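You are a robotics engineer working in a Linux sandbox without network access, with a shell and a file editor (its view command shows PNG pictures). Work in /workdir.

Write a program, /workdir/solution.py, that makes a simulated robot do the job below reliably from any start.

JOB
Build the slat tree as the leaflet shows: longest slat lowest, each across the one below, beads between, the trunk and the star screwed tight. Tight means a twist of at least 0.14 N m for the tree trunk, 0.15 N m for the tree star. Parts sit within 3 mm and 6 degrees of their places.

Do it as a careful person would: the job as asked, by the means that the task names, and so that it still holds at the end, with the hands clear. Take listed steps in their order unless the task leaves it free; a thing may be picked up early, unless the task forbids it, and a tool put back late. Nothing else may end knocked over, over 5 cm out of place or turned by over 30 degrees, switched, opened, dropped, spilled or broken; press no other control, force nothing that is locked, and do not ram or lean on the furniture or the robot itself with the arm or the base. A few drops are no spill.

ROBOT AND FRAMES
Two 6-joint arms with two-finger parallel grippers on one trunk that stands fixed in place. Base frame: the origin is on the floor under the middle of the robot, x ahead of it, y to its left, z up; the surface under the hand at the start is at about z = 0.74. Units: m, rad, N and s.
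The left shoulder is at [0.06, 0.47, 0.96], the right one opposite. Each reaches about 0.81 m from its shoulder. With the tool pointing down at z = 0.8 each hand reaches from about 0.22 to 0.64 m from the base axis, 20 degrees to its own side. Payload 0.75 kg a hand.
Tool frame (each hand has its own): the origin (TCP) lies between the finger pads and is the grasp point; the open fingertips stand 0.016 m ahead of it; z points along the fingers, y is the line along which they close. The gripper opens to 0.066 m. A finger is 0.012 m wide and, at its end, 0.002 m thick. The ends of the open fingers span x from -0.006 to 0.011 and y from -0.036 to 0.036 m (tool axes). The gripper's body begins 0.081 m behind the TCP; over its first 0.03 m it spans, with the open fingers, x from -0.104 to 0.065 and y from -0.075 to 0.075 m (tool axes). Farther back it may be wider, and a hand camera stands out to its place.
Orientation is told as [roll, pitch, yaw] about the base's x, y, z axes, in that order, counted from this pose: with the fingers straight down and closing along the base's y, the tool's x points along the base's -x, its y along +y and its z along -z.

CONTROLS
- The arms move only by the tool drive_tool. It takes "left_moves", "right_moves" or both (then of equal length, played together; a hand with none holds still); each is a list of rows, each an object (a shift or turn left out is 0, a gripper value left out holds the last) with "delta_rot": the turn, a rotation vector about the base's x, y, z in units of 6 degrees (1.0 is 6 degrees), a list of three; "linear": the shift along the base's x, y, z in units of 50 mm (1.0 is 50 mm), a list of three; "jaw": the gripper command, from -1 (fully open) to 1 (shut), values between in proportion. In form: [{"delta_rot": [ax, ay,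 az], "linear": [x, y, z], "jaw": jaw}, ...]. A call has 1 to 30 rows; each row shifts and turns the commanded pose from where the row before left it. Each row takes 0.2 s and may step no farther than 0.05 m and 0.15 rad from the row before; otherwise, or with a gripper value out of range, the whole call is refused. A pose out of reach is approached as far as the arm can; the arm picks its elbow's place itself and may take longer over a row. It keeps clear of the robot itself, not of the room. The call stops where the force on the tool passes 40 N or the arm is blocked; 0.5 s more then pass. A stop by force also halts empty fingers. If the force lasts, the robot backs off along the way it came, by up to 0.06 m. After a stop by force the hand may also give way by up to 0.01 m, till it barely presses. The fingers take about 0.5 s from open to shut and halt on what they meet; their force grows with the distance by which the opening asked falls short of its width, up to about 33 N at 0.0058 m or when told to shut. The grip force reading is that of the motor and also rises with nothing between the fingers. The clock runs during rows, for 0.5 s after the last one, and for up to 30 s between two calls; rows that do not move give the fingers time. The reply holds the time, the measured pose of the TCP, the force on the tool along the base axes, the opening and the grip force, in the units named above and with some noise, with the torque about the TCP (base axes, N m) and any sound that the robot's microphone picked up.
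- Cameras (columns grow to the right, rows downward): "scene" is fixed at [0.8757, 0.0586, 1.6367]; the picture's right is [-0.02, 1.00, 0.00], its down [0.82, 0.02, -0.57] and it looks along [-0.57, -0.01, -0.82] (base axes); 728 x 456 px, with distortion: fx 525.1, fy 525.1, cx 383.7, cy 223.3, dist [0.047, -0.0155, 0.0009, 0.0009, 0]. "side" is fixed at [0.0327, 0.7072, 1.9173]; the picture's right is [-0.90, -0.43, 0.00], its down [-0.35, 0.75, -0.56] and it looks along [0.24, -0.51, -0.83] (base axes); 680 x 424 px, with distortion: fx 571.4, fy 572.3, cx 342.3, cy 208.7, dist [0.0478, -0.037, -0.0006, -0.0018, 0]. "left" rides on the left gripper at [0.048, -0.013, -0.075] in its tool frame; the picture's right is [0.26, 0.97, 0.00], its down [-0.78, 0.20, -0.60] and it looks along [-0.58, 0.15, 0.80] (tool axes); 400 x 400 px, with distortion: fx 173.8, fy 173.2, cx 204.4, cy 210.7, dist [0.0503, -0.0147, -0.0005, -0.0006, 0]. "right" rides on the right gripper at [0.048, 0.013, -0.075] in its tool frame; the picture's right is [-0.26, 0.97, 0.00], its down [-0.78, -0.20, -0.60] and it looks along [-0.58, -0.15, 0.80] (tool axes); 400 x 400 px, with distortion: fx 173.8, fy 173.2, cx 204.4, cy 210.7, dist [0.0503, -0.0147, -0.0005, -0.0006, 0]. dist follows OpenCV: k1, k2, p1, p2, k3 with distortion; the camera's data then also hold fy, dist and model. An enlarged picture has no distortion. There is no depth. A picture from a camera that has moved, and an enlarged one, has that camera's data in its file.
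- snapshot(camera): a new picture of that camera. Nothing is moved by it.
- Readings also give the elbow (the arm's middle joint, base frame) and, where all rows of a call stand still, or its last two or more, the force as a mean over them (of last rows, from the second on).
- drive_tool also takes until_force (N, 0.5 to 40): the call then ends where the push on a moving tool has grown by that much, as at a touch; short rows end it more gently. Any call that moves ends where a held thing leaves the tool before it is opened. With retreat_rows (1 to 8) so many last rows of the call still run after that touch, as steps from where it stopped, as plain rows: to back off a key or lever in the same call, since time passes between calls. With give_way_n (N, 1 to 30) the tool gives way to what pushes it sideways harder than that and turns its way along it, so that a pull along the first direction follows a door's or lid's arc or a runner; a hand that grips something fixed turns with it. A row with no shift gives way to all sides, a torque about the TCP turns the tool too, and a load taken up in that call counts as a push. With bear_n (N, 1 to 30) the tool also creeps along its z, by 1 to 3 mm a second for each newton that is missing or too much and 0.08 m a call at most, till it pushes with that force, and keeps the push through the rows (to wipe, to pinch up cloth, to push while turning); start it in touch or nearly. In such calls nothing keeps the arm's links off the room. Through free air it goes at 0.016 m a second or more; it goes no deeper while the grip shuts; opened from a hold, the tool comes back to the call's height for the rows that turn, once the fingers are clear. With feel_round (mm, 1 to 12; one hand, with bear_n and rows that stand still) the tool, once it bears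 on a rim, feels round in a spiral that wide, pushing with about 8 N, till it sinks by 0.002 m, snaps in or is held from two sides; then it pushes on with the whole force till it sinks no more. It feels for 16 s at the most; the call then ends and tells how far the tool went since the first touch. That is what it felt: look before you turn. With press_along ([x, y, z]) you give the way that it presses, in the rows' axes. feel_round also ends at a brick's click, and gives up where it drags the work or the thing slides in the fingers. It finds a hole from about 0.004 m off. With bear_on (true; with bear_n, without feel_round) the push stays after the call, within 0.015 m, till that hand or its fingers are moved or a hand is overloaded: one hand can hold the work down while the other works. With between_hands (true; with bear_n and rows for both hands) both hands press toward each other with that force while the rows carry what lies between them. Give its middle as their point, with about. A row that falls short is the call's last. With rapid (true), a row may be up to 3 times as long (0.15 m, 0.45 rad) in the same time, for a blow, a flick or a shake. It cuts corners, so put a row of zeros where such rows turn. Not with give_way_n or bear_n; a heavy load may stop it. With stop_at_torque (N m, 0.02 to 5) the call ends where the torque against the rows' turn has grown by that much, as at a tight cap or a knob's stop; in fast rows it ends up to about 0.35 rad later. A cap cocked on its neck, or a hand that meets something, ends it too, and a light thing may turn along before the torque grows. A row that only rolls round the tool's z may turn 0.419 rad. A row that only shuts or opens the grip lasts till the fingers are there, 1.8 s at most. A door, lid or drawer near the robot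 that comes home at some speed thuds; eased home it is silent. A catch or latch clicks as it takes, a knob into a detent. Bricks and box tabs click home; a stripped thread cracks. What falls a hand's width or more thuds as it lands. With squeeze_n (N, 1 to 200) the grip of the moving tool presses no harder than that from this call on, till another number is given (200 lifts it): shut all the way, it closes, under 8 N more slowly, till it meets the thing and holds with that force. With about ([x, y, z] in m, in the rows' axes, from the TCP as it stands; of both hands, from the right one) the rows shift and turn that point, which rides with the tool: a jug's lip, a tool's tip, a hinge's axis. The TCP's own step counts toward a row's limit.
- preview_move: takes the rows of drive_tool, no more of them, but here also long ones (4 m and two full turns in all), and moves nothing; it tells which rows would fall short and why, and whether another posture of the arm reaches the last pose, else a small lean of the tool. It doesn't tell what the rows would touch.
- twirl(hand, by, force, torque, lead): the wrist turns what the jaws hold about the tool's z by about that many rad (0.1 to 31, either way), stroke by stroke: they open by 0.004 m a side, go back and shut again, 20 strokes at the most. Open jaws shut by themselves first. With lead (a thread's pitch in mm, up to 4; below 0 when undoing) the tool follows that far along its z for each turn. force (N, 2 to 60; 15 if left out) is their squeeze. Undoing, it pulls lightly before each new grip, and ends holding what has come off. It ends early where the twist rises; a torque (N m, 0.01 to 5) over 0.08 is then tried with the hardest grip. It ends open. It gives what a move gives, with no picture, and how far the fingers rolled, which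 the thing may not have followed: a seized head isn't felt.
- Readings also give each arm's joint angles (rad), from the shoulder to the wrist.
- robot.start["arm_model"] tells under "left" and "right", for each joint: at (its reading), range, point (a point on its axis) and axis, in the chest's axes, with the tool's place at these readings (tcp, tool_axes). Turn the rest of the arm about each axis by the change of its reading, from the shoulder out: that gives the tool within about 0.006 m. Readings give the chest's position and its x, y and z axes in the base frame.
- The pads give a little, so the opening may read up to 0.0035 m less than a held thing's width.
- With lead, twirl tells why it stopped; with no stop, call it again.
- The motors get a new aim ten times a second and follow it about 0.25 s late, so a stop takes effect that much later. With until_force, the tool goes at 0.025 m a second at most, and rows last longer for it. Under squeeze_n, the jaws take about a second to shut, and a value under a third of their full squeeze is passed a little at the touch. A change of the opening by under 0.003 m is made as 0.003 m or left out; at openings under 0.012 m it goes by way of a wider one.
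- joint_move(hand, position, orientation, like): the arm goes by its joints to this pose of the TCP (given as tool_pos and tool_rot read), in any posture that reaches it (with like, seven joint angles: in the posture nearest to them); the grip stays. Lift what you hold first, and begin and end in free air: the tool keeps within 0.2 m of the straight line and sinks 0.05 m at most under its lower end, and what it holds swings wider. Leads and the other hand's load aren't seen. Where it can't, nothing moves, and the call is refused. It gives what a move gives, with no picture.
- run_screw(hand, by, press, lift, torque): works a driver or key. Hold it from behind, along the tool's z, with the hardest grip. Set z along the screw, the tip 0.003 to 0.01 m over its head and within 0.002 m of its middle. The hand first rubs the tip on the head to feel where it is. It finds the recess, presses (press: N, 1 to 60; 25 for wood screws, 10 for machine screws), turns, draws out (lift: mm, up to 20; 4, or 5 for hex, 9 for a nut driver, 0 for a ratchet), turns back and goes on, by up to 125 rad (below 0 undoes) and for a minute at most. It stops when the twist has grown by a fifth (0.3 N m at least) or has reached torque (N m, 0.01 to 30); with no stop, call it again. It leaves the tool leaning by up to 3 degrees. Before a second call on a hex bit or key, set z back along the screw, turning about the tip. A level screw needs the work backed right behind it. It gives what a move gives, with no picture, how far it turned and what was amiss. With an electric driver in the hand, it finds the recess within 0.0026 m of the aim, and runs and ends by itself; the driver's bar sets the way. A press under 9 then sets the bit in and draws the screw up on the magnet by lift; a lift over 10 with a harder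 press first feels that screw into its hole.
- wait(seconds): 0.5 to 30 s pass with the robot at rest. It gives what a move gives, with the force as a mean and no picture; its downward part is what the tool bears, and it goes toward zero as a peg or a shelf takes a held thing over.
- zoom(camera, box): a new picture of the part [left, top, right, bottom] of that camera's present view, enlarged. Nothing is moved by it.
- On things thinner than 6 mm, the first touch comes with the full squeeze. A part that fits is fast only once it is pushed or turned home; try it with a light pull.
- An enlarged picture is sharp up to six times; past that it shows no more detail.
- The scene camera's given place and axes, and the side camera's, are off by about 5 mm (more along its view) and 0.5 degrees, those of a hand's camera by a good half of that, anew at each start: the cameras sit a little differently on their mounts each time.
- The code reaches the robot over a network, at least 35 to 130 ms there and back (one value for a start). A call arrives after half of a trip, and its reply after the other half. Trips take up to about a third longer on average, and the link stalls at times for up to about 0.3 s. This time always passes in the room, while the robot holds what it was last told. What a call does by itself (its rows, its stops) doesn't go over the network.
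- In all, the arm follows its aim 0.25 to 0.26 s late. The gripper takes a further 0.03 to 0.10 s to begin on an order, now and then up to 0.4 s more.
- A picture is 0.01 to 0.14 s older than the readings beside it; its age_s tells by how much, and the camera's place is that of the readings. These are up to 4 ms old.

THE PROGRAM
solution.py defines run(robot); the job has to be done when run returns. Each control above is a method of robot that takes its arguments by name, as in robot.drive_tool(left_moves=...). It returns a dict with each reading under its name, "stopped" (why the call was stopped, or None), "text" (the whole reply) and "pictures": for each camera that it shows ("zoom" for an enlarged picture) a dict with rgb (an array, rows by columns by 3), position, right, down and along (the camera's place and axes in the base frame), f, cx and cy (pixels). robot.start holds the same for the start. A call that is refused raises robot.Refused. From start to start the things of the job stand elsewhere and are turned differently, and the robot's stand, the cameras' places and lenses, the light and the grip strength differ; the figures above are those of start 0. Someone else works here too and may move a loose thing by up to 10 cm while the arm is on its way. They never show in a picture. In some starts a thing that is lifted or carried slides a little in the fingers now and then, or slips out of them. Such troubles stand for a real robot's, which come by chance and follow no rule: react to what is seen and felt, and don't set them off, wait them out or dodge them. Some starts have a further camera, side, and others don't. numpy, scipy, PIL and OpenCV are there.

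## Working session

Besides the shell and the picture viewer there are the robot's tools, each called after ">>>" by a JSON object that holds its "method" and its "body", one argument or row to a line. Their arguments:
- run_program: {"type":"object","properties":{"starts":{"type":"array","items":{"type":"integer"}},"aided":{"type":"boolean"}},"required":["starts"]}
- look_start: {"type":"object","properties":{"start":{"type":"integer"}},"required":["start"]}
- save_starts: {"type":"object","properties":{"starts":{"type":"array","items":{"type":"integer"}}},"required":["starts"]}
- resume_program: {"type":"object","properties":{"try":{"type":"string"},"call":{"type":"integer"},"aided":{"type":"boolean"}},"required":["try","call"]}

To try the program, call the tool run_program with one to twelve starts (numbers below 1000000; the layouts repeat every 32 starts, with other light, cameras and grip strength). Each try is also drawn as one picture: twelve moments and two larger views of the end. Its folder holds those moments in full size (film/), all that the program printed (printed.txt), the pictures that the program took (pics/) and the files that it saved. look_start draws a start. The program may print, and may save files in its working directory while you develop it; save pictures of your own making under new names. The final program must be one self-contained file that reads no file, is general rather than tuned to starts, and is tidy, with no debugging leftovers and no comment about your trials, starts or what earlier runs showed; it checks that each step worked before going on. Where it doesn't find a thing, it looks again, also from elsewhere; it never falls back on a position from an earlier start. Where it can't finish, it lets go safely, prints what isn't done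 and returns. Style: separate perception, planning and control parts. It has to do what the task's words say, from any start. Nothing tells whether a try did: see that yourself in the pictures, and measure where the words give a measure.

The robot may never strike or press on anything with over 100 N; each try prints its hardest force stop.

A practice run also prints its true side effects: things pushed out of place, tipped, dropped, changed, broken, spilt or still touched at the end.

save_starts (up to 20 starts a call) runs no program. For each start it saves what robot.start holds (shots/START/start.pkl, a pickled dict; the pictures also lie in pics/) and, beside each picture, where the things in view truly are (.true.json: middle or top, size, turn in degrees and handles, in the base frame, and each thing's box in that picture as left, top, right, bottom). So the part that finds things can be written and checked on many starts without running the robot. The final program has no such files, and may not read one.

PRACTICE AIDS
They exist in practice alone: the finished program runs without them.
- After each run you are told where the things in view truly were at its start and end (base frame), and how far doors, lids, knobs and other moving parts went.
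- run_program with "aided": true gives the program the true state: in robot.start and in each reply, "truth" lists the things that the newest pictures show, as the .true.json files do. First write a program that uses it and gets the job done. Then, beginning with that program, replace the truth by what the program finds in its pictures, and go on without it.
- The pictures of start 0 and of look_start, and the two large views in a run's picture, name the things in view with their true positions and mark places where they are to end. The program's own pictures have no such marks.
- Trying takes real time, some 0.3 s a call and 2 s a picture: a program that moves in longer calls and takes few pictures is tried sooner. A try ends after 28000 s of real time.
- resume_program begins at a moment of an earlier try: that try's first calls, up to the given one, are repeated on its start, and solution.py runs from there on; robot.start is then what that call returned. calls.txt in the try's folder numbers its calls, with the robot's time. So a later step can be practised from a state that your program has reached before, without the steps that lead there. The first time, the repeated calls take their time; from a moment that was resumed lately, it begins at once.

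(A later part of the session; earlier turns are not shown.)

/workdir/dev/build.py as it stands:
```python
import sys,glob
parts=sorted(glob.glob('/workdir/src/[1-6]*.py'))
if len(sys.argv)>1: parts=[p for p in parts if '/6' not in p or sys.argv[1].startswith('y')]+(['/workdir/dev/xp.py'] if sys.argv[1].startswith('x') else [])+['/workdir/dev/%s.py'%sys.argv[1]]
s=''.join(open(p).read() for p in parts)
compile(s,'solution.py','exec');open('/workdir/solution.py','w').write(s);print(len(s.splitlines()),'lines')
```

```bash
cd /workdir; cat src/36_scene*
```

```text
# ======================================================================================
# Perception, 3: finding the kit's parts
# ======================================================================================

SHAPES = {'bead': bead_shape, 'base': base_shape, 'trunk': trunk_shape, 'star': star_shape, 'holder': holder_shape}
ZONE = np.array([[0.13, -0.42], [0.80, 0.42]])      # the part of the room that is searched
ON_TABLE = spread(3, 5, 0.1, 0.05)
IN_POCKET = spread(1.5, 15, 0.3, 0.7)


class Blob:
    """A patch of one colour, laid on a level: its middle, length, width and direction."""

    def __init__(self, view, contour, z):
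        pixels = contour[:, 0].astype(float)
        middle, sides, angle = cv2.minAreaRect(view.on_level(pixels, z)[:, :2].astype(np.float32) / MM)
        self.middle = np.array(middle) * MM
        ray = np.r_[self.middle, z] - view.camera.place()
        self.pixel = norm(ray) / view.lens.focal[0]
        self.length, self.width = max(sides) * MM + self.pixel, min(sides) * MM + self.pixel
        self.yaw = angle * DEG + (np.pi / 2 if sides[1] > sides[0] else 0)
        self.smear = ray[:2] / max(-ray[2], 0.01)     # how far a unit of height is thrown along the level
        self.whole = view.lens.shows(pixels, 2).all()

    def smear_along(self, yaw):
        return abs(self.smear @ [np.cos(yaw), np.sin(yaw)])


def blobs(view, mask, z):
    contours = cv2.findContours(mask.astype(np.uint8), cv2.RETR_EXTERNAL, cv2.CHAIN_APPROX_SIMPLE)[0]
    found = [Blob(view, contour, z) for contour in contours if len(contour) >= 3]
    return [blob for blob in found if blob.whole and norm(blob.smear) < 2
            and (blob.middle > ZONE[0]).all() and (blob.middle < ZONE[1]).all()]


def resting(place, yaw=0.0, rise=0.0):
    return frame((place[0], place[1], TABLE_Z + rise), turn_z(yaw))


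def slat_guesses(view, free):
    for blob in blobs(view, (view.maps['green'] > 0.45) & free, TABLE_Z + SLAT_HEIGHT / 2):
        length = blob.length - 0.7 * SLAT_HEIGHT * blob.smear_along(blob.yaw)
        width = blob.width - SLAT_HEIGHT * blob.smear_along(blob.yaw + np.pi / 2)
        if abs(width - SLAT_WIDTH) < 9 * MM:
            yield [(resting(blob.middle, blob.yaw), ON_TABLE, size) for size in SLAT_LENGTHS
                   if abs(size - 4 * MM - length) < 8 * MM + 0.06 * size]


def bead_guesses(view, free):
    for blob in blobs(view, (view.maps['red'] > 0.5) & free, TABLE_Z + BEAD_HEIGHT / 2):
        if 12 * MM < blob.width < 27 * MM and 16 * MM < blob.length < (27 + 18 * norm(blob.smear)) * MM:
            yield [(resting(blob.middle), ON_TABLE, 0)]


def base_guesses(view, free):
    """The stone has no colour of its own, so each brass speck is tried as its stud."""
    red, green, blue = np.moveaxis(np.log(view.smooth + 6), -1, 0)
    brass = np.where(red > green - 0.02, np.minimum(green - blue, 3 * (2 * green - red - blue) + 0.2), 0)
    for blob in blobs(view, (brass > 0.2) & free, TABLE_Z + (BASE_HEIGHT + STUD_TOP) / 2):
        if 3 * MM < blob.width < 13 * MM and blob.length < (14 + 15 * norm(blob.smear)) * MM:
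            around = np.r_[blob.middle, TABLE_Z + BASE_HEIGHT] + rings([(35 * MM, 0)], 16)
            if view.paint('stone', view.pixels(around)).mean() > 0.5:
                yield [(resting(blob.middle), ON_TABLE, 0)]


def holder_guesses(view, free):
    """The trunk and the star cut the board's picture, so it is sought as a rectangle, not as a patch."""
    step = 4 * MM
    grid = np.stack(np.meshgrid(*[np.arange(*ends, step) for ends in ZONE.T], indexing='ij'), -1)
    pixels = view.pixels(np.dstack([grid, np.full(grid.shape[:2], TABLE_Z + 10 * MM)]))
    wood = view.paint('wood', pixels) * view.lens.shows(pixels) * sample(free.astype(np.float32), pixels)
    offsets, yaws = np.stack(np.meshgrid(*[np.arange(-26, 27) * step] * 2, indexing='ij'), -1), np.arange(0, np.pi, 6 * DEG)
    scores = []
    for yaw in yaws:
        outside = (np.abs(offsets @ turn_z(yaw)[:2, :2]) - [75 * MM, 30 * MM]).max(-1)
        core, ring = outside < 0, (outside > 8 * MM) & (outside < 22 * MM)
        scores.append(cv2.filter2D(wood, -1, (core / core.sum() - 2 * ring / ring.sum()).astype(np.float32)))
    k, i, j = np.unravel_index(np.argmax(scores), np.shape(scores))
    if scores[k][i, j] > 0.25:
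        yield [(resting(grid[i, j], yaws[k]), spread(5, 5, 0.1, 0.05), 0)]


class Scene:
    """What is known of the room, and the means to learn more from the cameras."""

    def __init__(self, robot, world):
        self.robot, self.world, self.footprints, self.clutter = robot, world, {}, np.zeros((0, 4))
        self.cameras = {hand.name: hand.camera for hand in world.hands}
        self.fixed = [name for name in robot.start['pictures'] if name not in self.cameras]
        for name in self.fixed:
            picture = robot.start['pictures'][name]
            self.cameras[name] = world.enter(Camera(name, world.allot(spread(5, 0.5, 8, 0.5)), given_pose(picture), None, picture))

    def marks(self):
        """Points of the table on which parts have lain; with too few, also a patch under the hands."""
        marks = list(self.footprints.values())
        return np.vstack(marks if len(marks) > 3 else marks + [[(0.35, -0.2), (0.35, 0.2), (0.42, 0)]])

    def all(self, kind):
        return [thing for thing in self.world.things if thing.kind == kind]

    def loose(self, kind, length=0.0):
        """The things of a kind that lie about, the best confirmed first."""
        return sorted((thing for thing in self.all(kind) if thing.length == length and thing.parent is None),
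                      key=lambda thing: -thing.credit)

    def view(self, name, picture):
        for hand in self.world.hands:
            if hand.name == name:
                hand.take_reading(given_pose(picture) @ inverse(hand.camera.given))
        return View(self.cameras[name], picture)

    def snapshot(self, name):
        return self.view(name, self.robot.snapshot(camera=name)['pictures'][name])

    def close_up(self, name, point, radius):
        """An enlarged view of a ball, or None where that camera doesn't face it."""
        camera = self.cameras[name]
        seen = carry(inverse(camera.pose()), point)
        middle = camera.lens.pixels(seen)
        if seen[2] < 0.03 or not camera.lens.shows(middle, 8):
            return None
        half = max(radius * camera.lens.focal[0] * norm(seen) / seen[2] ** 2, camera.lens.size.max() / 16)
        box = np.clip([middle - half, middle + half], 0, camera.lens.size).ravel()
        return self.view(name, self.robot.zoom(camera=name, box=box.tolist())['pictures']['zoom'])

    def study(self, view):
        """Fits what is known to a view and tells how well each thing showed."""
        for thing in self.world.things:
            self.world.loosen(thing, spread(0.05, 0.03))
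        sightings = self.world.update(view, self.world.things)
        for thing, sighting in sightings.items():
            if thing.kind == 'slat' and sighting.seen and self.slat_ends(view, thing) < 0:
                sighting.seen, sighting.missing = False, True
        return sightings

    def measure(self, view, slacks):
        """Studies a view for some things; one that isn't where it was gets more slack and a second try."""
        sightings = self.study(view) if view else {}
        for thing, slack in slacks.items():
            if thing in sightings and sightings[thing].missing:
                covariance = self.world.covariance.copy()
                self.world.loosen(thing, slack)
                sightings.update(self.world.update(view, self.world.family(thing)))
                if not any(sightings[member].seen for member in self.world.family(thing)):
                    self.world.covariance = covariance
        return {thing for thing, sighting in sightings.items() if sighting.seen}

    def watch(self, name, point, radius, slacks):
        """As measure, in an enlarged view, unless the way to that point is barred by an arm."""
        around = point + rings([(radius / 3, -radius / 3), (radius / 3, radius / 3)], 4)
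        if self.world.behind_arms(self.cameras[name], around).mean() > 0.5:
            return set()
        return self.measure(self.close_up(name, point, radius), slacks)

    def relocate(self, view, thing, reach):
        """Seeks a thing, with all that rides on it, at any heading within some reach. Tells whether it is there."""
        family, pose, covariance = self.world.family(thing), thing.local, self.world.covariance.copy()
        steps = np.arange(-reach, reach + 1 * MM, 4 * MM)
        places = pose[:3, 3] + np.stack(np.meshgrid(steps, steps, [0]), -1).reshape(-1, 3)
        yaws = np.arange(0, np.pi, 5 * DEG)
        scores = np.zeros((len(yaws), len(places)))
        for member in family:
            points = member.balls()[:, :3] - pose[:3, 3]
            for k, yaw in enumerate(yaws):
                scores[k] += view.paint(member.solids[-1].paint, view.pixels(places[:, None] + points @ turn_z(yaw).T)).sum(1)
        k, i = np.unravel_index(cv2.blur(scores, (1, 3)).argmax(), scores.shape)
        self.world.reset(thing, frame(places[i], turn_z(yaws[k]) @ pose[:3, :3]), None, ON_TABLE)
        if self.bears_out(self.world.update(view, family)):
            return True
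        thing.local, self.world.covariance = pose, covariance
        return False

    @staticmethod
    def bears_out(sightings):
        """Whether a view shows a group of things well, on the whole."""
        points = sum(sighting.points for sighting in sightings.values())
        return points > 30 and sum(sighting.points for sighting in sightings.values() if sighting.seen) > 0.6 * points

    def slat_ends(self, view, slat):
        """-1 where an end isn't where its length says, 1 where both are, 0 where that can't be seen."""
        half = slat.length / 2
        along = np.array([half - 8 * MM, 8 * MM - half, half + 9 * MM, -half - 9 * MM])
        local = np.c_[along, np.zeros(4), np.full(4, SLAT_HEIGHT)]
        eye = carry(inverse(slat.pose()), view.camera.place())
        local[2:, 2] *= np.sign(along[2:]) * (along[2:] - eye[0]) > 0
        points = carry(slat.pose(), local)
        shown = self.world.shows(view, slat, points, 'green')
        wrong = (view.paint('green', view.pixels(points)) > [0.15, 0.15, 0.4, 0.4]) != [True, True, False, False]
        return -1 if (wrong & shown).any() else int(shown.all())

    def take_stock(self, view):
        """Drops loose things that a view doesn't bear out, and adds those that it shows anew."""
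        sightings = self.study(view)
        for thing, sighting in sightings.items():
            if sighting.seen:
                thing.credit = min(thing.credit + 1, 3)
                thing.witnesses.add(view.camera)
                if len(thing.witnesses) > 1 and thing.parent is None:
                    self.footprints[thing] = thing.balls()[:, :2]
            elif sighting.missing:
                gone = sighting.share < 0.25 and view.camera in thing.witnesses
                thing.credit -= 2 if gone or len(thing.witnesses) < 2 else 0.5
            if thing.credit <= 0 and thing.parent is None and len(self.world.family(thing)) == 1:
                self.world.forget(thing)
        free = self.unexplained(view, [thing for thing, sighting in sightings.items() if not sighting.missing])
        for kind, guesses in (('holder', holder_guesses), ('base', base_guesses), ('slat', slat_guesses), ('bead', bead_guesses)):
            if kind in ('slat', 'bead') or not any(thing.credit > 1 for thing in self.all(kind)):
                for options in guesses(view, free):
                    self.adopt(view, kind, options)
        self.search_pockets(view)

    def note_clutter(self, view):
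        """Keeps, as balls on the table, whatever has a colour and is no part of the kit."""
        grid = np.stack(np.meshgrid(*[np.arange(*ends, 8 * MM) for ends in ZONE.T], [TABLE_Z + 8 * MM]), -1).reshape(-1, 3)
        pixels = view.pixels(grid)
        colours = sample(view.smooth, pixels)
        strange = sample(self.unexplained(view, self.world.things).astype(np.float32), pixels) > 0.9
        strange &= view.lens.shows(pixels) & (np.ptp(colours, axis=1) > 0.3 * colours.max(1) + 8)
        self.clutter = np.c_[grid[strange], np.full(strange.sum(), 8 * MM)]

    def search_pockets(self, view):
        for holder in self.loose('holder')[:1]:
            for kind, seat in (('star', STAR_SEAT), ('trunk', TRUNK_SEAT)):
                if not self.all(kind):
                    self.adopt(view, kind, [(holder.pose() @ frame((side * POCKET_OFFSET, 0, seat)), IN_POCKET, 0)
                                            for side in (-1, 1)])

    @staticmethod
    def unexplained(view, things):
        mask = np.ones(view.rgb.shape[:2], np.uint8)
        for thing in things:
            for solid in thing.solids:
                seen = carry(inverse(view.camera.pose()) @ thing.pose(), solid.coarse)
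                if seen[:, 2].min() > 0.02:
                    cv2.fillConvexPoly(mask, cv2.convexHull(view.lens.pixels(seen).round().astype(np.int32)), 0)
        return cv2.erode(mask, np.ones((5, 5), np.uint8)) > 0

    def add(self, view, kind, pose, deviations, length):
        shape = slat_shape(length) if kind == 'slat' else SHAPES[kind]()
        thing = self.world.enter(Thing(kind, shape, self.world.allot(deviations), pose, None, length))
        self.world.sight(thing, view.camera, deviations)
        return thing

    def adopt(self, view, kind, options):
        """Tries guesses at one thing, each a pose, its spread and a length, and keeps the best that fits."""
        best, best_share = None, 0.55 if kind in ('trunk', 'star', 'holder') else 0.7
        for pose, deviations, length in options:
            thing = self.add(view, kind, pose, deviations, length)
            sighting, thing.local = self.world.trial(view, thing)
            if sighting.points >= 12 and sighting.share > best_share and (kind != 'slat' or self.slat_ends(view, thing) > 0):
                best, best_share = (thing.local, deviations, length), sighting.share
            self.world.forget(thing)
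        if best:
            thing = self.add(view, kind, *best)
            thing.witnesses.add(view.camera)
            self.world.update(view, [thing])
```

```bash
cd /workdir; cat src/40_space* src/42_plan*
```

```text
# ======================================================================================
# Planning, 1: clearances and routes
# ======================================================================================

DECK = box((-300, -700, 778), (181, 700, 841))    # the robot's own platform
TRAVEL_ROOM = 18 * MM


def strain(q):
    """How awkward a posture is; infinite near a joint's end, the arm's full stretch or a straight wrist."""
    if q[1] > -0.17 or not 0.38 < q[2] < 2.4 or not 0.25 < q[4] < 2.1 or np.abs(q).max() > 2.95:
        return np.inf
    return 2 * max(0, 0.75 - q[2]) + 2 * max(0, 0.6 - q[4]) + 0.25 * abs(q[3]) + 0.08 * abs(q[5])


def level(yaw):
    return np.array([np.cos(yaw), np.sin(yaw), 0.0])


def far_side(marks, y):
    """How far out the table is known to be free; the leaflet may stand a little askew."""
    return (marks[:, 0] - 0.14 * np.abs(y[:, None] - marks[:, 1])).max(1)


class Body:
    """An arm with its fingers at some opening and perhaps a load, as balls."""

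    def __init__(self, hand, gap, load=None, grip=None):
        self.hand, self.load = hand, load
        fingers = np.repeat(FINGER_BALLS + (0, gap / 2, 0, 0), 2, axis=0)
        fingers[::2, 1] *= -1
        self.riders = fingers[::-1]
        if load is not None:
            self.riders = np.vstack([self.riders, carry_balls(grip, balls_of(load.kind, load.length))])

    @classmethod
    def of(cls, hand):
        load = hand.load()
        return cls(hand, hand.gap, load, load and load.local)

    def balls(self, q):
        arm = self.hand.body_balls(q) + (0, 0, 0, 4 * MM)
        return np.vstack([arm, carry_balls(self.hand.arm.true_pose(q), self.riders)])


class Space:
    """The room as one body may use it. Past the farthest parts stands the leaflet, which leans back."""

    def __init__(self, scene, body, spared=(), rivals=None, travelling=False):
        """Fingertips and load may touch the spared things. Rivals are balls of the other arm."""
        self.body, self.hand, self.marks, self.rivals = body, body.hand, scene.marks(), rivals
        self.travelling = travelling
        pieces = [(None, DECK.planes)]
        for thing in scene.world.things:
            if thing is not body.load and thing.parent not in [hand.tool for hand in scene.world.hands]:
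                pieces += [(thing, solid.planes @ inverse(thing.pose())) for solid in thing.solids]
        self.planes = np.concatenate([planes for _, planes in pieces])
        self.starts = np.cumsum([0] + [len(planes) for _, planes in pieces[:-1]])
        count = len(body.balls(self.hand.arm.read))
        self.first_load = count - len(body.riders) + 2 * len(FINGER_BALLS)
        self.spared = np.outer(np.arange(count) >= self.first_load - 20, [thing in spared for thing, _ in pieces])

    def gaps(self, q):
        """Each ball's distance from the nearest obstacle."""
        balls = self.body.balls(q)
        x, y, z, radii = balls.T
        things = np.maximum.reduceat(balls[:, :3] @ self.planes[:, :3].T + self.planes[:, 3], self.starts, axis=1)
        wall = far_side(self.marks, y) + 0.055 + 0.45 * (z - TABLE_Z)
        floor = z - TABLE_Z + (-12 * MM if self.travelling else 8 * MM)
        if not self.travelling:
            floor[self.first_load:] = np.inf
        gaps = np.minimum(np.where(self.spared, np.inf, things).min(1), np.minimum(wall - x, floor))
        if self.rivals is not None:
            gaps = np.minimum(gaps, (cdist(balls[:, :3], self.rivals[:, :3]) - self.rivals[:, 3]).min(1))
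        if self.travelling and self.body.load is not None:     # a load is kept over the table
            k = self.first_load
            gaps[k] = min(gaps[k], x[k] + radii[k] + 2 * TRAVEL_ROOM - self.marks[:, 0].min())
        return gaps - radii

    def costs(self, poses):
        """Costs of a row of tool poses, as far as they are within reach and touch nothing."""
        costs, last = [], None
        for pose in poses:
            q = self.hand.joints_for(pose)
            if strain(q) == np.inf or (last is not None and np.abs(q - last).max() > 0.9):
                break
            room, last = self.gaps(q).min(), q
            if room < 2 * MM:
                break
            costs.append(strain(q) + max(0.0, 1 - room / (10 * MM)))
        return costs

    def cost(self, poses):
        costs = self.costs(poses)
        return max(costs) if len(costs) == len(poses) else np.inf


class Router:
    """Finds a way through free air as straight legs in joint space, by a lazy graph search."""

    LEVERS = np.array([0.6, 0.6, 0.5, 0.25, 0.25, 0.12])

    def __init__(self, scene, hand, goal, room):
        other = hand.other()
        self.hand, self.ends, self.room, self.random = hand, [hand.arm.read, goal], room, scene.world.random
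        self.space = Space(scene, Body.of(hand), rivals=Body.of(other).balls(other.arm.read), travelling=True)
        self.limits = [(self.space.body.balls(q)[:, :3], self.space.gaps(q) - 2 * MM) for q in self.ends]

    def free(self, q):
        """Near either end a ball may have as little room as it has there."""
        centres = self.space.body.balls(q)[:, :3]
        needed = [gaps + 0.1 * (self.room >= TRAVEL_ROOM) * np.linalg.norm(centres - there, axis=1) for there, gaps in self.limits]
        return (self.space.gaps(q) >= np.minimum(np.minimum(*needed), self.room)).all()

    def free_leg(self, a, b):
        count = int(np.abs(b - a) @ self.LEVERS / (15 * MM)) + 2
        return all(self.free(a + (b - a) * k / count) for k in self.random.permutation(np.arange(1, count)))

    def stops(self):
        stops = []
        for q in self.ends:
            pose = self.hand.arm.true_pose(q)
            stops += [self.hand.arm.joints_for(shifted(pose, rise * UP - back * level(q[0])))
                      for rise in (0.05, 0.12, 0.2, 0.28) for back in (0, 0.06, 0.14)]
            stops += [self.hand.arm.joints_for(shifted(pose, 0.012 * UP + 0.08 * level(k * np.pi / 4))) for k in range(8)]
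        for share in self.random.random(80):
            blend = (1 - share) * self.ends[0] + share * self.ends[1]
            stops.append(blend + self.random.normal((0, -0.35, 0.1, 0, 0, 0), (0.3, 0.3, 0.35, 0.5, 0.4, 0.5)))
        return [q for q in stops if strain(q) < np.inf and self.free(q)]

    def route(self):
        """The stops on the way, with the goal, or None."""
        if self.free_leg(*self.ends):
            return self.ends[1:]
        stops, checked = np.array(self.ends + self.stops()), set()
        lengths = cdist(stops * self.LEVERS, stops * self.LEVERS) + 0.1
        lengths[0, 1] = lengths[1, 0] = np.inf
        while True:
            distances, before = dijkstra(lengths, indices=1, return_predecessors=True)
            if distances[0] == np.inf:
                return None
            way = [0]
            while way[-1] != 1:
                way.append(before[way[-1]])
            for a, b in zip(way, way[1:]):
                if (a, b) not in checked and not self.free_leg(stops[a], stops[b]):
                    lengths[a, b] = lengths[b, a] = np.inf
                    break
                checked.add((a, b))
            else:
                return list(stops[way[1:]])


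# ======================================================================================
# Planning, 2: grasps, stances and places
# ======================================================================================

HOVER = 35 * MM
PRESS_GAP = 14 * MM
PAD = 10 * MM       # the middle of the pinch, ahead of the TCP
ANY_YAW = np.arange(24) * 15 * DEG
LEANS = np.array([0, 15, -15, 25, -25, 35, -35, 43, 50]) * DEG
# The hand's opening, the part's width in it, and the heights of the fingertips and of the part's top.
HOLDS = {'slat': (42 * MM, SLAT_WIDTH, 2 * MM, SLAT_HEIGHT),
         'bead': (38 * MM, 2 * BEAD_RADIUS, 2 * MM, BEAD_HEIGHT),
         'base': (30 * MM, 7.7 * MM, BASE_HEIGHT + 2 * MM, STUD_TOP),
         'trunk': (30 * MM, 2 * ROD_RADIUS, TRUNK_HEIGHT - 46 * MM, TRUNK_HEIGHT),
         'star': (42 * MM, STAR_THICKNESS, 29 * MM, STAR_HEIGHT)}
# Out at the end of the reach a flat part may be taken askew (turn, roll): the fingers set it straight.
SKEWS = {'slat': [(s * a, t * b) for a, b in ((0, 7), (0, 11), (0, 15), (10, 0), (10, 7), (14, 11)) for s in (-1, 1) for t in (-1, 1)],
         'star': [(s * a, t * b) for a, b in ((14, 0), (28, 0), (28, 6), (36, 8)) for s in (-1, 1) for t in (-1, 1)]}


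class Grasp:
    """A hand's pose at an upright part, and the part's pose in the hand once that is shut."""

    def __init__(self, hand, thing, yaw, lean, offset=0.0, skew=0.0, roll=0.0):
        self.hand, self.thing, self.style = hand, thing, (hand.name, lean, offset)
        self.opening, self.width, tips, top = HOLDS[thing.kind]
        self.hover = top - tips + HOVER
        if roll and thing.kind == 'slat':       # the upper fingertip must still reach down the slat's side
            self.opening, tips = self.width + 10 * MM + 40 * MM * abs(skew), 0.7 * MM
        pinch = np.array([offset, 0, tips + (FINGERTIP - PAD) * np.cos(lean) + 7 * MM * abs(np.sin(lean))])
        back = frame((0, 0, -PAD))
        self.grip = inverse(frame(pinch, tool_axes(0, lean)) @ back)
        self.local = frame(turn_z(yaw) @ pinch + UP * self.opening / 2 * abs(np.sin(roll)),
                           turn_z(skew) @ turn_x(roll) @ tool_axes(yaw, lean)) @ back
        self.cost = 0.5 * abs(lean) + 12 * abs(offset) + 3 * abs(skew) + 6 * abs(roll)

    def pose(self, rise=0.0):
        return shifted(self.thing.pose() @ self.local, rise * UP)

    def approach(self):
        return [self.pose(rise) for rise in np.linspace(self.hover, 0, 2 + int(self.hover / (25 * MM)))]


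class Target:
    """Where a load has to come down: on a point, with one of some headings, and how deep from there."""

    def __init__(self, point, yaws=ANY_YAW, depth=0.0, spared=(), upright=False, screwed=False):
        self.point, self.yaws, self.depth, self.spared = point, yaws, depth, spared
        self.upright, self.screwed = upright, screwed      # to be held from above; to be turned clockwise then

    def pose(self, yaw, rise=0.0):
        return frame(self.point() + rise * UP, turn_z(yaw))


def press_pose(base, yaw, lean):
    """Both fingertips on the base's top, near the rim."""
    axes = tool_axes(yaw, lean)
    return frame(base.above(BASE_HEIGHT) - 38 * MM * level(yaw) - axes @ (8 * MM, 0, FINGERTIP), axes)


def press_approach(base, yaw, lean):
    pose = press_pose(base, yaw, lean)
    return [shifted(pose, MM * (up * UP - back * level(yaw))) for up, back in ((35, 55), (14, 10), (7, 2), (2, 0))]


def collar_pose(base, yaw, lean, back=0.0):
    return frame(base.above(BASE_HEIGHT + 20 * MM), tool_axes(yaw, lean)) @ frame((0, 0, -back))


class Planner:
    def __init__(self, scene):
        self.scene, self.hands = scene, scene.world.hands
        self.work_spot, self.parkings = None, {}

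    def lowering(self, hand, thing, grip, target, start=None):
        """The cost, the heading and the depth of the best way down to a target with a load."""
        if target.upright and slant(grip) > 8 * DEG:
            return np.inf, None, None
        space = Space(self.scene, Body(hand, HOLDS[thing.kind][1], thing, grip), target.spared)
        rises = np.r_[HOVER, HOVER / 2, -np.linspace(0, target.depth, int(np.ceil(target.depth / (10 * MM))) + 1)]
        options, best = [], (np.inf, None, None)
        for yaw in target.yaws:
            q = hand.joints_for(target.pose(yaw, HOVER) @ inverse(grip))
            if start is not None and target.screwed and slant(grip) < 8 * DEG:
                options.append((strain(q), abs(q[5] + 2.4), yaw))
            else:
                options.append((strain(q), 0 if start is None else 0.4 * np.abs(q - start)[3:].max(), yaw))
        for least, detour, yaw in sorted(options, key=lambda option: option[0] + option[1]):
            if least + detour >= best[0]:
                break
            costs = space.costs([target.pose(yaw, rise) @ inverse(grip) for rise in rises])
            if len(costs) >= min(len(rises), 6):
                depth = -rises[len(costs) - 1]
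                cost = max(costs[:3]) + detour + 15 * max(0.0, target.depth - depth - 45 * MM)
                best = min(best, (cost, yaw, depth), key=lambda option: option[0])
        return best

    def grasps(self, thing, hands):
        flat = thing.kind in SKEWS
        offsets = [d for d in np.array([0, 20, -20, 38, -38]) * MM if abs(d) <= max(0, thing.length / 2 - 35 * MM)]
        skews = np.array([(0, 0)] + sorted(set(SKEWS.get(thing.kind, [])))) * DEG
        return [Grasp(hand, thing, yaw, lean, offset, *skew) for hand in hands for lean in LEANS
                for yaw in ((0, np.pi) if flat else ANY_YAW) for offset in offsets for skew in skews]

    def best_grasp(self, options, use=lambda grasp: 0.0, spared=(), rivals=None):
        """The cheapest of some grasps, counting the cost of what is to be done with it; or None."""
        ranked = sorted(((grasp.cost + strain(grasp.hand.joints_for(grasp.pose())), grasp) for grasp in options),
                        key=lambda option: option[0])
        best, best_cost, uses, spaces = None, np.inf, {}, {}
        for least, grasp in ranked:
            if least >= best_cost:
                break
            if least + uses.get(grasp.style, 0) >= best_cost:
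                continue
            key = grasp.hand, grasp.opening
            if key not in spaces:
                spaces[key] = Space(self.scene, Body(*key), (grasp.thing, *spared), rivals)
            cost = grasp.cost + spaces[key].cost(grasp.approach())
            if cost < best_cost:
                if grasp.style not in uses:
                    uses[grasp.style] = use(grasp)
                if cost + uses[grasp.style] < best_cost:
                    best, best_cost = grasp, cost + uses[grasp.style]
        return best

    def grasp_for(self, thing, target, hands):
        """A grasp that serves the target, else any by which the part can be fetched nearer."""
        options = self.grasps(thing, self.hands)
        direct = target and self.best_grasp([grasp for grasp in options if grasp.hand in hands],
                                            lambda grasp: self.lowering(grasp.hand, thing, grasp.grip, target)[0])
        return direct or self.best_grasp(options)

    def squaring(self, slat, angle, tree):
        """A grasp of a threaded slat that turns it about the trunk by an angle as the fingers shut."""
        options = [Grasp(hand, slat, yaw, lean, offset) for hand in self.hands for yaw in (0, np.pi) for lean in LEANS
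                   for offset in np.array([0, 15, -15, 28, -28, 42, -42, 56, -56]) * MM if abs(offset) < slat.length / 2 - 16 * MM]
        for grasp in options:
            grasp.local = frame(axes=turn_z(angle)) @ grasp.local
            grasp.hover = max(grasp.hover, TRUNK_HEIGHT - slat.local[2, 3] + 20 * MM)
        return self.best_grasp(options, spared=[thing for thing in tree if thing.place()[2] < slat.place()[2]])

    def free_places(self, thing):
        """Poses on the table, amid the kit's other parts and clear of them, of the work and of strange things."""
        marks, own = self.scene.marks(), balls_of(thing.kind, thing.length)
        low, high = np.maximum(marks.min(0), (0.27, -1)), marks.max(0)
        others = np.vstack([other.balls() for other in self.scene.world.things if other is not thing]
                           + [np.r_[self.work_spot, TABLE_Z, 0.085], self.scene.clutter])
        for x in np.arange(low[0], high[0], 0.02):
            for y in np.arange(low[1], high[1], 0.02):
                for yaw in ANY_YAW[::2]:
                    balls = carry_balls(resting((x, y), yaw), own)
                    places = balls[:, :2]
                    if (cdist(places, others[:, :2]) - balls[:, 3:] - others[:, 3]).min() < 18 * MM:
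                        continue
                    if (places >= low).all() and (places <= high).all() and (places[:, 0] < far_side(marks, places[:, 1])).all():
                        yield resting((x, y), yaw)

    def resting_place(self, hand, thing, target, hands):
        """A target on the table for a hand's load, from where a grasp serves the true target; or None."""
        seconds = [Grasp(other, thing, 0, lean) for other in hands for lean in LEANS] if target else []
        seconds = [(grasp.cost + self.lowering(grasp.hand, thing, grasp.grip, target)[0], grasp) for grasp in seconds]
        seconds = sorted((option for option in seconds if option[0] < np.inf), key=lambda option: option[0])[:3]
        options = []
        for pose in self.free_places(thing):
            cost = strain(hand.joints_for(pose @ inverse(thing.local))) + 2 * norm(pose[:2, 3] - thing.place()[:2])
            cost += 10 * max(0.0, 0.16 - norm(pose[:2, 3] - self.work_spot))
            if cost < np.inf and not target:
                options.append((cost, pose, None, None))
            for use, grasp in seconds if cost < np.inf else []:
                for yaw in (0, np.pi) if thing.kind in SKEWS else ANY_YAW[::3]:
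                    again = pose @ frame(axes=turn_z(yaw)) @ grasp.local
                    options.append((cost + use + strain(grasp.hand.joints_for(again)), pose, grasp, again))
        for cost, pose, grasp, again in sorted(options, key=lambda option: option[0])[:300]:
            place = Target(pose[:3, 3].copy, [heading(pose)])
            if cost < np.inf and self.lowering(hand, thing, thing.local, place)[0] < np.inf and (
                    grasp is None or Space(self.scene, Body(grasp.hand, grasp.opening), [thing]).cost(
                        [shifted(again, grasp.hover * UP), again]) < 1.5):
                return place
        return None

    def choose_work_spot(self, base):
        """Where both hands reach the tree's top, on the table and with room around it."""
        left, right = self.hands
        others = [(thing, thing.balls()) for thing in self.scene.world.things if thing is not base]
        front = max(0.32, self.scene.marks()[:, 0].min() + 0.018)

        def cost(spot):
            point = np.r_[spot, TABLE_Z]
            total = 200 * max(0, right.distance(point) - 0.515) + 8 * max(0, left.distance(point) - 0.57)
            total += 20 * max(0, 0.47 - right.distance(point)) + 6 * max(0, 0.34 - spot[0])
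            for thing, balls in others:
                room = (np.linalg.norm(balls[:, :2] - spot, axis=1) - balls[:, 3]).min() - BASE_RADIUS
                if thing.kind in ('bead', 'slat'):
                    total += 0.6 * (room < 12 * MM) + 5 * np.clip(50 * MM - room, 0, 40 * MM)
                else:
                    total += 30 * max(0, (30 if thing.kind == 'holder' else 75) * MM - room)
            return total + 0.3 * (norm(spot - base.place()[:2]) > 1 * MM)

        spots = [np.array([x, y]) for x in front + np.arange(0, 0.09, 0.01) for y in np.arange(-0.14, 0.05, 0.01)]
        self.work_spot = min(spots + [base.place()[:2]], key=cost)

    def tree_balls(self):
        """The room that the tree will take."""
        foot = np.r_[self.work_spot, TABLE_Z]
        return np.vstack([carry_balls(frame(foot), balls_of('base', 0)), np.c_[foot + rings([(0.07, 0.075)], 14), np.full(14, 0.022)],
                          [np.r_[foot + z * UP, radius] for z, radius in ((0.11, 0.06), (0.15, 0.045), (0.19, 0.03))]])

    def in_the_way(self):
        """The beads and slats that lie where the base is to stand, or that the tree would bar from the hands."""
        def barred(thing):
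            balls = thing.balls()
            room = (np.linalg.norm(balls[:, :2] - self.work_spot, axis=1) - balls[:, 3]).min() - BASE_RADIUS
            return room < 10 * MM or (room < 0.12 and not self.best_grasp(self.grasps(thing, self.hands), rivals=self.tree_balls()))

        return [thing for thing in self.scene.world.things if thing.kind in ('bead', 'slat') and thing.parent is None and barred(thing)]

    def presses(self, hand, base):
        """Costs, headings and leans with which a hand can hold the base down, the best first."""
        space, azimuth = Space(self.scene, Body(hand, PRESS_GAP), [base]), hand.azimuth(base.place())
        options = [(space.cost(press_approach(base, azimuth + turned, lean)) + 4 * lean + abs(turned), azimuth + turned, lean)
                   for turned in np.arange(-48, 49, 4) * DEG for lean in (56 * DEG, 61 * DEG)]
        return sorted(option for option in options if option[0] < np.inf)

    def first_heading(self, hand, base, slat, tip):
        """A heading of the lowest slat that lets a hand thread both ways and later reach the base between them."""
        grips = [inverse(Grasp(hand, slat, yaw, lean).local) for lean in LEANS for yaw in (0, np.pi)]

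        def threading(yaw):
            return min([4] + [strain(hand.joints_for(frame(tip + HOVER * UP, turn_z(yaw)) @ inverse(grip))) for grip in grips])

        options = [(cost + 8 * abs(off) + threading(yaw + off + 45 * DEG) + threading(yaw + off - 45 * DEG), yaw + off)
                   for cost, yaw, _ in self.presses(hand, base) for off in (-3 * DEG, 0, 3 * DEG)]
        return min(options, default=(0, hand.azimuth(tip)))[1] + 45 * DEG

    def collar_stroke(self, hand, base, trunk, rivals):
        """Heading, lean and sweep of a clockwise stroke on the trunk's collar, or None."""
        space = Space(self.scene, Body(hand, 42 * MM), [base, trunk], rivals)
        best = np.inf, None
        for lean in np.array([56, 52, -48]) * DEG:
            for sweep in np.array([36, 24]) * DEG:
                for yaw in hand.azimuth(base.place()) + np.arange(-40, 100, 8) * DEG + (lean < 0) * np.pi:
                    poses = [collar_pose(base, yaw, lean, back) for back in (0.07, 0.035, 0)]
                    poses += [collar_pose(base, yaw - share * sweep, lean) for share in (0.33, 0.67, 1)]
                    poses += [collar_pose(base, yaw - sweep, lean, back) for back in (0.035, 0.07)]
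                    cost = space.cost(poses) - 2 * sweep + 0.5 * (lean < 0)
                    if cost < best[0]:
                        best = cost, (yaw, lean, sweep)
        return best[1]

    def parking(self, hand):
        """A pose high over the table's edge that hides little from the fixed cameras."""
        table = np.stack(np.meshgrid(np.arange(0.22, 0.62, 0.03), np.arange(-0.3, 0.34, 0.03), [TABLE_Z]), -1).reshape(-1, 3)

        def hiding(pose):
            balls, total = Body(hand, FULL_GAP).balls(hand.joints_for(pose)), 0.0
            for name in self.scene.fixed:
                gaps, along = ray_gaps(self.scene.cameras[name].given[:3, 3], table, balls[:, :3])
                total += ((gaps < balls[:, 3] + 10 * MM) & (along < 1)).any(1).mean() * (1 if name == 'scene' else 0.3)
            return total

        if hand not in self.parkings:
            places = np.array([(0.22, 0.27, 1.03), (0.17, 0.2, 1.03), (0.3, 0.3, 1.12), (0.36, 0.45, 1.02)]) * (1, hand.side, 1)
            poses = [frame(place, tool_axes(hand.azimuth(place), 0)) for place in places]
            self.parkings[hand] = poses[np.argmin([hiding(pose) + 0.03 * (k > 0) for k, pose in enumerate(poses)])]
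        return self.parkings[hand]

    def standby(self, hand, point, rivals):
        """A pose that faces the point and keeps well clear of the other arm's balls."""
        space = Space(self.scene, Body(hand, FULL_GAP), rivals=rivals, travelling=True)
        for distance in (0.24, 0.29, 0.35):
            for turned in np.array([25, 45, 5]) * DEG:
                yaw = hand.azimuth(point) - hand.side * turned
                pose = frame(np.r_[point[:2], 0.96] - distance * level(yaw), tool_axes(yaw, 12 * DEG))
                q = hand.joints_for(pose)
                if strain(q) < np.inf and space.gaps(q).min() > 30 * MM:
                    return pose
        return self.parking(hand)

    def viewpoints(self, hand):
        """Poses that show the table from many sides and so tell the arm's errors apart."""
        return [frame((x, y * hand.side, z), tool_axes(-yaw * hand.side * DEG, 0)) for x, y, z, yaw in (
            (0.33, 0.25, 1.0, -50), (0.36, 0.3, 0.93, 0), (0.35, 0.13, 0.98, 50), (0.3, 0.1, 0.9, 115))]
```

```bash
cd /workdir; cat dev/y1.py; cat dev/ed.py dev/vw.py dev/show.py; ls runs | tail -30; df -h /workdir | tail -1
```

```text
# ---- dev wrapper: logging only ----
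import pickle,time,traceback,os
np.set_printoptions(precision=1,suppress=True,linewidth=200)
LOG=[];REPLAY=None;STOP=None;RESUME=None;HOOK=None
import glob,io
if os.path.exists('/workdir/dev/opt.py'): exec(open('/workdir/dev/opt.py').read())
def folder(n):
    a,_,b=str(n).partition('.');return glob.glob('/workdir/runs/%03d_start%s'%(int(a),b or '*'))[0]
class Halt(BaseException): pass
class Spy:
    def __init__(s,r):
        s.r=r;s.start=r.start;s.Refused=r.Refused;s.tag='';s.n=0;s.old=[];s.clock=0;s.depth=0;s.out=open('trace.txt','w');s.truth=None;s.skip=None
        if REPLAY:
            d=folder(REPLAY[0]);s.start=pickle.load(open(d+'/start.pkl','rb'))
            s.old=[e for f in sorted(glob.glob(d+'/log_*.pkl')) for e in pickle.load(open(f,'rb'))];s.old=([None]*(s.old[0]['n']-1)+s.old)[:REPLAY[1]]
    def say(s,*a): print('%4d %5.0f %s'%(s.n,s.clock,' '*s.depth),*a,file=s.out,flush=True)
    def __getattr__(s,n):
        def f(**k):
            if s.n<len(s.old):
                e=s.old[s.n];assert (e['kind']=='pic')==(n in('snapshot','zoom')),(s.n,n)
                r=e['r'] if e['kind']=='move' else dict(pictures={'zoom' if n=='zoom' else k['camera']:e['pic']},truth=e['truth'])
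                if s.n==len(s.old)-1: s.say('-- live from here')
            else: r=getattr(s.r,n)(**k)
            s.n+=1;s.clock=r.get('clock',s.clock)
            if n in('snapshot','zoom'): LOG.append(dict(kind='pic',tag=s.tag,cam=k['camera'],pic=list(r['pictures'].values())[0],truth=r.get('truth'),n=s.n));s.truth=r.get('truth')
            else:
                LOG.append(dict(kind='move',tag=s.tag,call=n,args=k,r={a:b for a,b in r.items() if a!='pictures'},n=s.n))
                odd=[l for l in r['text'].split('\n') if any(w in l.lower() for w in('sound','heard','thud','click','crack','short'))]
                if r['stopped'] or odd: s.say('!!',r['stopped'],odd)
            return r
        return f
def label(x):
    if isinstance(x,Hand): return x.name
    if isinstance(x,Thing): return x.kind+('%d'%round(x.length/MM) if x.length else '')
    if isinstance(x,Grasp): return 'G(%s %s lean%.0f off%.0f c%.2f)'%(x.hand.name,label(x.thing),x.style[1]/DEG,x.style[2]/MM,x.cost)
    if isinstance(x,(float,np.floating)): return '%.3g'%x
    if isinstance(x,(int,str,bool,np.bool_)): return str(x)
    if isinstance(x,np.ndarray) and x.shape==(4,4): return str((x[:3,3]/MM).round().astype(int))
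    return ''
NAMES={'tree slat':'slat','barrel bead':'bead','cast stone base':'base','tree trunk':'trunk','tree star':'star','trunk holder':'holder'}
def instrument(spy,job):
    def wrapm(cls,name,after=None):
        g=getattr(cls,name)
        def f(self,*a,**k):
            spy.say(name,*[l for l in map(label,a) if l]);spy.depth+=1;old=spy.tag;spy.tag=name
            try:
                r=g(self,*a,**k)
                if after: spy.say('=',after(self,a,r))
                return r
            except Setback as e:
                if not hasattr(e,'said'): e.said=1;spy.say('SETBACK',e)
                raise
            finally: spy.depth-=1;spy.tag=old
        setattr(cls,name,f)
    inv=lambda s,a,r:' '.join('%s(%d,%d)'%(label(t),t.credit,len(t.witnesses)) for t in s.world.things)
    for n in 'survey look_again'.split(): wrapm(Job,n,inv)
    for n in 'locate_tree place_base set_trunk screw_trunk add_layer square set_star screw_star check_tree clear_hands put_aside'.split():
        if hasattr(Job,n): wrapm(Job,n)
    def wrapq(cls,name,after):
        g=getattr(cls,name)
        def f(self,*a,**k):
            r=g(self,*a,**k);spy.say(name,after(self,a,r));return r
        setattr(cls,name,f)
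    wrapm(Skills,'pick',lambda s,a,r:('gap %.1f'%(a[0].hand.gap/MM),'in hand',str((a[0].thing.local[:3,3]-a[0].grip[:3,3])/MM),str(turn_vector(a[0].thing.local[:3,:3]@a[0].grip[:3,:3].T)/DEG)))
    for n in 'set_down thread hold_down regrip'.split(): wrapm(Skills,n)
    wrapm(Skills,'wrench',lambda s,a,r:r)
    wrapq(Skills,'line_up',lambda s,a,r:(r,str(a[0].miss(a[1](0),a[0].load().local[:3,3])/MM)))
    wrapq(Skills,'stroke',lambda s,a,r:(r,a[0].twist,'q6 %.2f'%a[0].arm.read[5],'z %.1f'%(a[1].local[2,3]/MM)))
    wrapq(Hand,'press',lambda s,a,r:'%s %s lag %s z %.1f'%(s.name,a[0]/MM,s.lag/MM,(s.load() or s.tool).place()[2]/MM))
    wrapq(Hand,'roll',lambda s,a,r:'%.2f %s %s q6 %.2f'%(a[0],r,s.twist,s.arm.read[5]))
    wrapq(Scene,'relocate',lambda s,a,r:r)
    wrapq(Hand,'holds',lambda s,a,r:(r,s.gap))
    def record(view,sightings):
        W=job.world;e=LOG[-1] if LOG else None
        if e and e['kind']=='pic':
            e.update(campose=view.camera.pose(),white=view.camera.white,things=[(t.kind,t.length,t.pose()) for t in W.things],tools=[(h.pose(),h.gap) for h in W.hands])
    g0=Scene.study
    def study(self,view):
        t0=time.process_time();b=view.camera.pose();S=g0(self,view);d=inverse(b)@view.camera.pose();record(view,S)
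        spy.say('. %s%s %.1fmm %.1fdeg'%(view.camera.name[:2],'z' if view.lens.distortion is None else '',norm(d[:3,3])/MM,norm(turn_vector(d[:3,:3]))/DEG),' '.join('%s%d'%(t.kind[:2].upper() if q.missing else t.kind[:2],min(9,q.share*10)) for t,q in S.items() if q.points>=8),'%.1fs'%(time.process_time()-t0))
        return S
    Scene.study=study
    for n in('measure','take_stock'):
        def mk(g):
            def f(self,view,*a):
                r=g(self,view,*a)
                if view: record(view,None)
                return r
            return f
        setattr(Scene,n,mk(getattr(Scene,n)))
    p0=Job.persist
    def persist(self,name,step,*a,**k):
        if STOP and STOP in name: raise Halt()
        if spy.skip:
            if name!=spy.skip: return True
            spy.skip=None
        elif not spy.depth:
            with open('state_%04d.pkl'%spy.n,'wb') as f: Pk(f).dump((name,job.__dict__))
        return p0(self,name,step,*a,**k)
    Job.persist=persist
class Pk(pickle.Pickler):
    def persistent_id(s,o):
        if isinstance(o,Spy): return 'robot'
        if isinstance(o,type) and globals().get(o.__name__) is o and o.__module__==__name__: return 'c:'+o.__name__
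def restore(spy,run,n):
    class Un(pickle.Unpickler):
        def persistent_load(s,p): return spy if p=='robot' else globals()[p[2:]]
    name,d=Un(open(folder(run)+'/state_%04d.pkl'%n,'rb')).load()
    job=Job.__new__(Job);job.__dict__.update(d);spy.n=n;spy.skip=name
    return job
def run(robot):
    spy=Spy(robot);t0=time.time()
    try:
        job=restore(spy,*RESUME) if RESUME else Job(spy)
        instrument(spy,job)
        if HOOK: HOOK(job,spy)
        job.run()
    except Halt: print('halted')
    except Exception: print(traceback.format_exc()[-900:])
    finally:
        print('calls',spy.n,'sim %.0f'%spy.clock,'real %.0f'%(time.time()-t0),'cpu %.0f'%time.process_time())
        LOG[:]=[shrink(e) for e in LOG]
        pickle.dump(spy.start,open('start.pkl','wb'))
        for k in range(0,len(LOG),120): pickle.dump(LOG[k:k+120],open('log_%02d.pkl'%(k//120),'wb'))
def shrink(e): return e
def sub(p,a,b):
    p='/workdir/src/'+p+'.py';s=open(p).read()
    assert s.count(a)==1,(p,s.count(a),a)
    open(p,'w').write(s.replace(a,b))
def between(p,a,b,new):
    p='/workdir/src/'+p+'.py';s=open(p).read();i=s.index(a);j=s.index(b,i) if b else len(s);open(p,'w').write(s[:i]+new+s[j:])
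import numpy as np, cv2, pickle, glob
from PIL import Image
def load(n):
    a,_,b=str(n).partition('.');d=glob.glob('/workdir/runs/%03d_start%s'%(int(a),b or '*'))[0]
    if glob.glob(d+'/log.pkl'): return pickle.load(open(d+'/log.pkl','rb'))
    return dict(start=pickle.load(open(d+'/start.pkl','rb')),log=[e for f in sorted(glob.glob(d+'/log_*.pkl')) for e in pickle.load(open(f,'rb'))])
def sheet(ims,out='/workdir/dev/a.png',cols=3,size=None,labels=None):
    ims=[np.ascontiguousarray(i) for i in ims]
    if size: ims=[cv2.resize(i,(int(i.shape[1]*size/max(i.shape[:2])),int(i.shape[0]*size/max(i.shape[:2]))),interpolation=cv2.INTER_AREA if max(i.shape[:2])>size else cv2.INTER_CUBIC) for i in ims]
    H=max(i.shape[0] for i in ims);W=max(i.shape[1] for i in ims)
    cols=min(cols,len(ims))
    rows=(len(ims)+cols-1)//cols
    S=np.zeros((rows*H,cols*W,3),np.uint8)
    for k,i in enumerate(ims):
        y,x=(k//cols)*H,(k%cols)*W
        S[y:y+i.shape[0],x:x+i.shape[1]]=i
        if labels: cv2.putText(S,str(labels[k]),(x+3,y+14),0,0.45,(0,255,255),1)
    Image.fromarray(S).save(out)
from lib import *
def recon(D,e):
    """Filter-like object with the poses logged at a picture."""
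    W=Filter();shp=dict(bead=bead_shape,base=base_shape,trunk=trunk_shape,star=star_shape,holder=holder_shape)
    for k,L,p in e['things']: W.things.append(Thing(k,slat_shape(L) if k=='slat' else shp[k](),None,p,None,L))
    c=Camera(e['cam'],None,e['campose'],None,e['pic']);c.white=e['white']
    class H: pass
    for p,g in e['tools']:
        h=H();h.tool=None;h.fingers=[Thing('finger',finger_shape(s),None,p@frame((0,s*g/2,0))) for s in(-1,1)];W.hands.append(h)
    return W,View(c,e['pic'])
if __name__=='__main__':
    D=load(sys.argv[1]);tags=sys.argv[2].split(',');P=[e for e in D['log'] if e['kind']=='pic' and 'things' in e and (e['tag'] in tags or str(e['n']) in tags)]
    ims=[]
    for e in P:
        W,v=recon(D,e);ims.append(overlay(W,v,things=[] if 'raw' in sys.argv else None,fingers='f' in sys.argv))
    print(len(ims));sheet(ims,size=int(__import__('os').environ.get('S',330)),cols=int(sys.argv[3]) if len(sys.argv)>3 else 4,labels=['%s %s %d'%(e['cam'],e['tag'],e['n']) for e in P])
011_start19
012_start19
013_start19
014_start19
015_start19
016_start19
017_start19
018_start19
019_start19
020_start19
021_start32
021_start33
021_start37
021_start47
021_start48
021_start55
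021_start59
021_start61
022_start32
022_start33
022_start35
022_start36
022_start37
022_start38
022_start39
022_start40
022_start41
022_start42
022_start43
022_start44
/dev/vda        252G  3.9G   78G   5% /
```

```bash
cd /workdir; cat dev/offline.py dev/surv.sh dev/sl.py dev/ev.py
```

```text
import sys;sys.path.insert(0,'/workdir')
import solution
class R:
    start=None
    class Refused(Exception): pass
    def __getattr__(s,n): raise solution.Halt()
solution.run(R())
#!/bin/bash
# offline replay of the logged surveys
cd /workdir; python dev/build.py y1 >/dev/null; mkdir -p /tmp/r; cd /tmp/r; export OMP_NUM_THREADS=1 OPENBLAS_NUM_THREADS=1
for s in "$@"; do echo "STOP='set the base';REPLAY=('$s',99)" > /workdir/dev/opt.py; python /workdir/dev/offline.py | tail -3 | head -2 | grep -v "halted\|calls"; echo $s $(grep -o " [A-Z][A-Z][0-9]" trace.txt | tr -d '\n') $(tail -1 trace.txt); done; : > /workdir/dev/opt.py
"""Truth minus estimate of each carried part, per carry: worst errors."""
from lib import *
NM={'slat':'tree slat','bead':'barrel bead','base':'cast stone base','trunk':'tree trunk','star':'tree star'}
MID={'slat':.0054,'bead':.0074,'base':.0183,'trunk':.093,'star':.0335}
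np.set_printoptions(precision=0)
def scan(run,lim):
    D=load(run);off=np.zeros(3);cur={};out=[]
    for e in D['log']:
        if e['kind']!='pic' or not e['truth'] or 'things' not in e: continue
        errs=[];held=[]
        for k,L,p in e['things']:
            if k not in NM: continue
            c=carry(p,(0,0,MID[k]));T=[t for t in e['truth'] if t['name']==NM[k] and (k!='slat' or abs(t['size'][0]-L)<.003)]
            if not T: continue
            t=min(T,key=lambda t:norm(t['centre']-c));d=t['centre']-c
            h=[(tp,g) for tp,g in e['tools'] if g<HOLDS[k][1]+.002 and g>.003 and norm(carry(tp,(0,0,PAD))-c)<(.07 if k in('trunk','slat') else .02)]
            if h and e['tag'] in('pick','thread','set_down') and (p[2,3]>.745 and norm(d)<.05): held.append((k,L,p,t,d,h[0][0]))
            elif k in('base','slat','bead') and norm(d)<.012: errs.append(d)
        if errs: off=np.median(errs,0)
        for k,L,p,t,d,tp in held:
            key=k+('%d'%round(L*1000) if L else '');dd=(d-off)*1000
            if norm(dd)>lim or abs(t['tilt']-slant(p)/DEG)>4: out.append('%d %s %s t%d/%d'%(e['n'],key,dd,t['tilt'],slant(p)/DEG))
    last=None;s=''
    for o in out:
        n,k=o.split()[:2]
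        if last and k==last[1] and int(n)-int(last[0])<25 and last[2]>=2: last=(n,k,last[2]+1);continue
        s+=o+'; ';last=(n,k,last[2]+1 if last and k==last[1] and int(n)-int(last[0])<25 else 1)
    print(run,s)
for r in sys.argv[1:]: scan(r,3.2)
"""Moves of things on the table that no hand is near (from the truth)."""
from lib import *
def key(t): return t['name'].split()[-1]+('%d'%round(t['size'][0]*1000) if 'slat' in t['name'] else '')
def events(run):
    D=load(run);last={};lastn={};out=[];beads=[]
    for e in D['log']:
        if e['kind']!='pic' or not e['truth']: continue
        for t in e['truth']:
            k=key(t)+str(t.get('id',''));c=np.array(t['centre'])
            if k in('leaflet','quarter'): continue
            if k=='bead':
                if c[2]<.755 and not any(norm(c-b)<.008 for b in beads):
                    if len(beads)>=5: out.append('%d bead new at %s t%d'%(e['n'],c[:2],t['tilt']))
                    beads.append(c)
                continue
            if k in last and norm(c-last[k])>.012 and abs(c[2]-last[k][2])<.003 and c[2]<.86 and not (k in('trunk',) or 'slat' in k and c[2]>.76):
                out.append('%d-%d %s %s -> %s'%(lastn[k],e['n'],k,last[k][:2],c[:2]))
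            last[k]=c;lastn[k]=e['n']
    print(run,'; '.join(out))
np.set_printoptions(precision=3)
for r in sys.argv[1:]: events(r)
```

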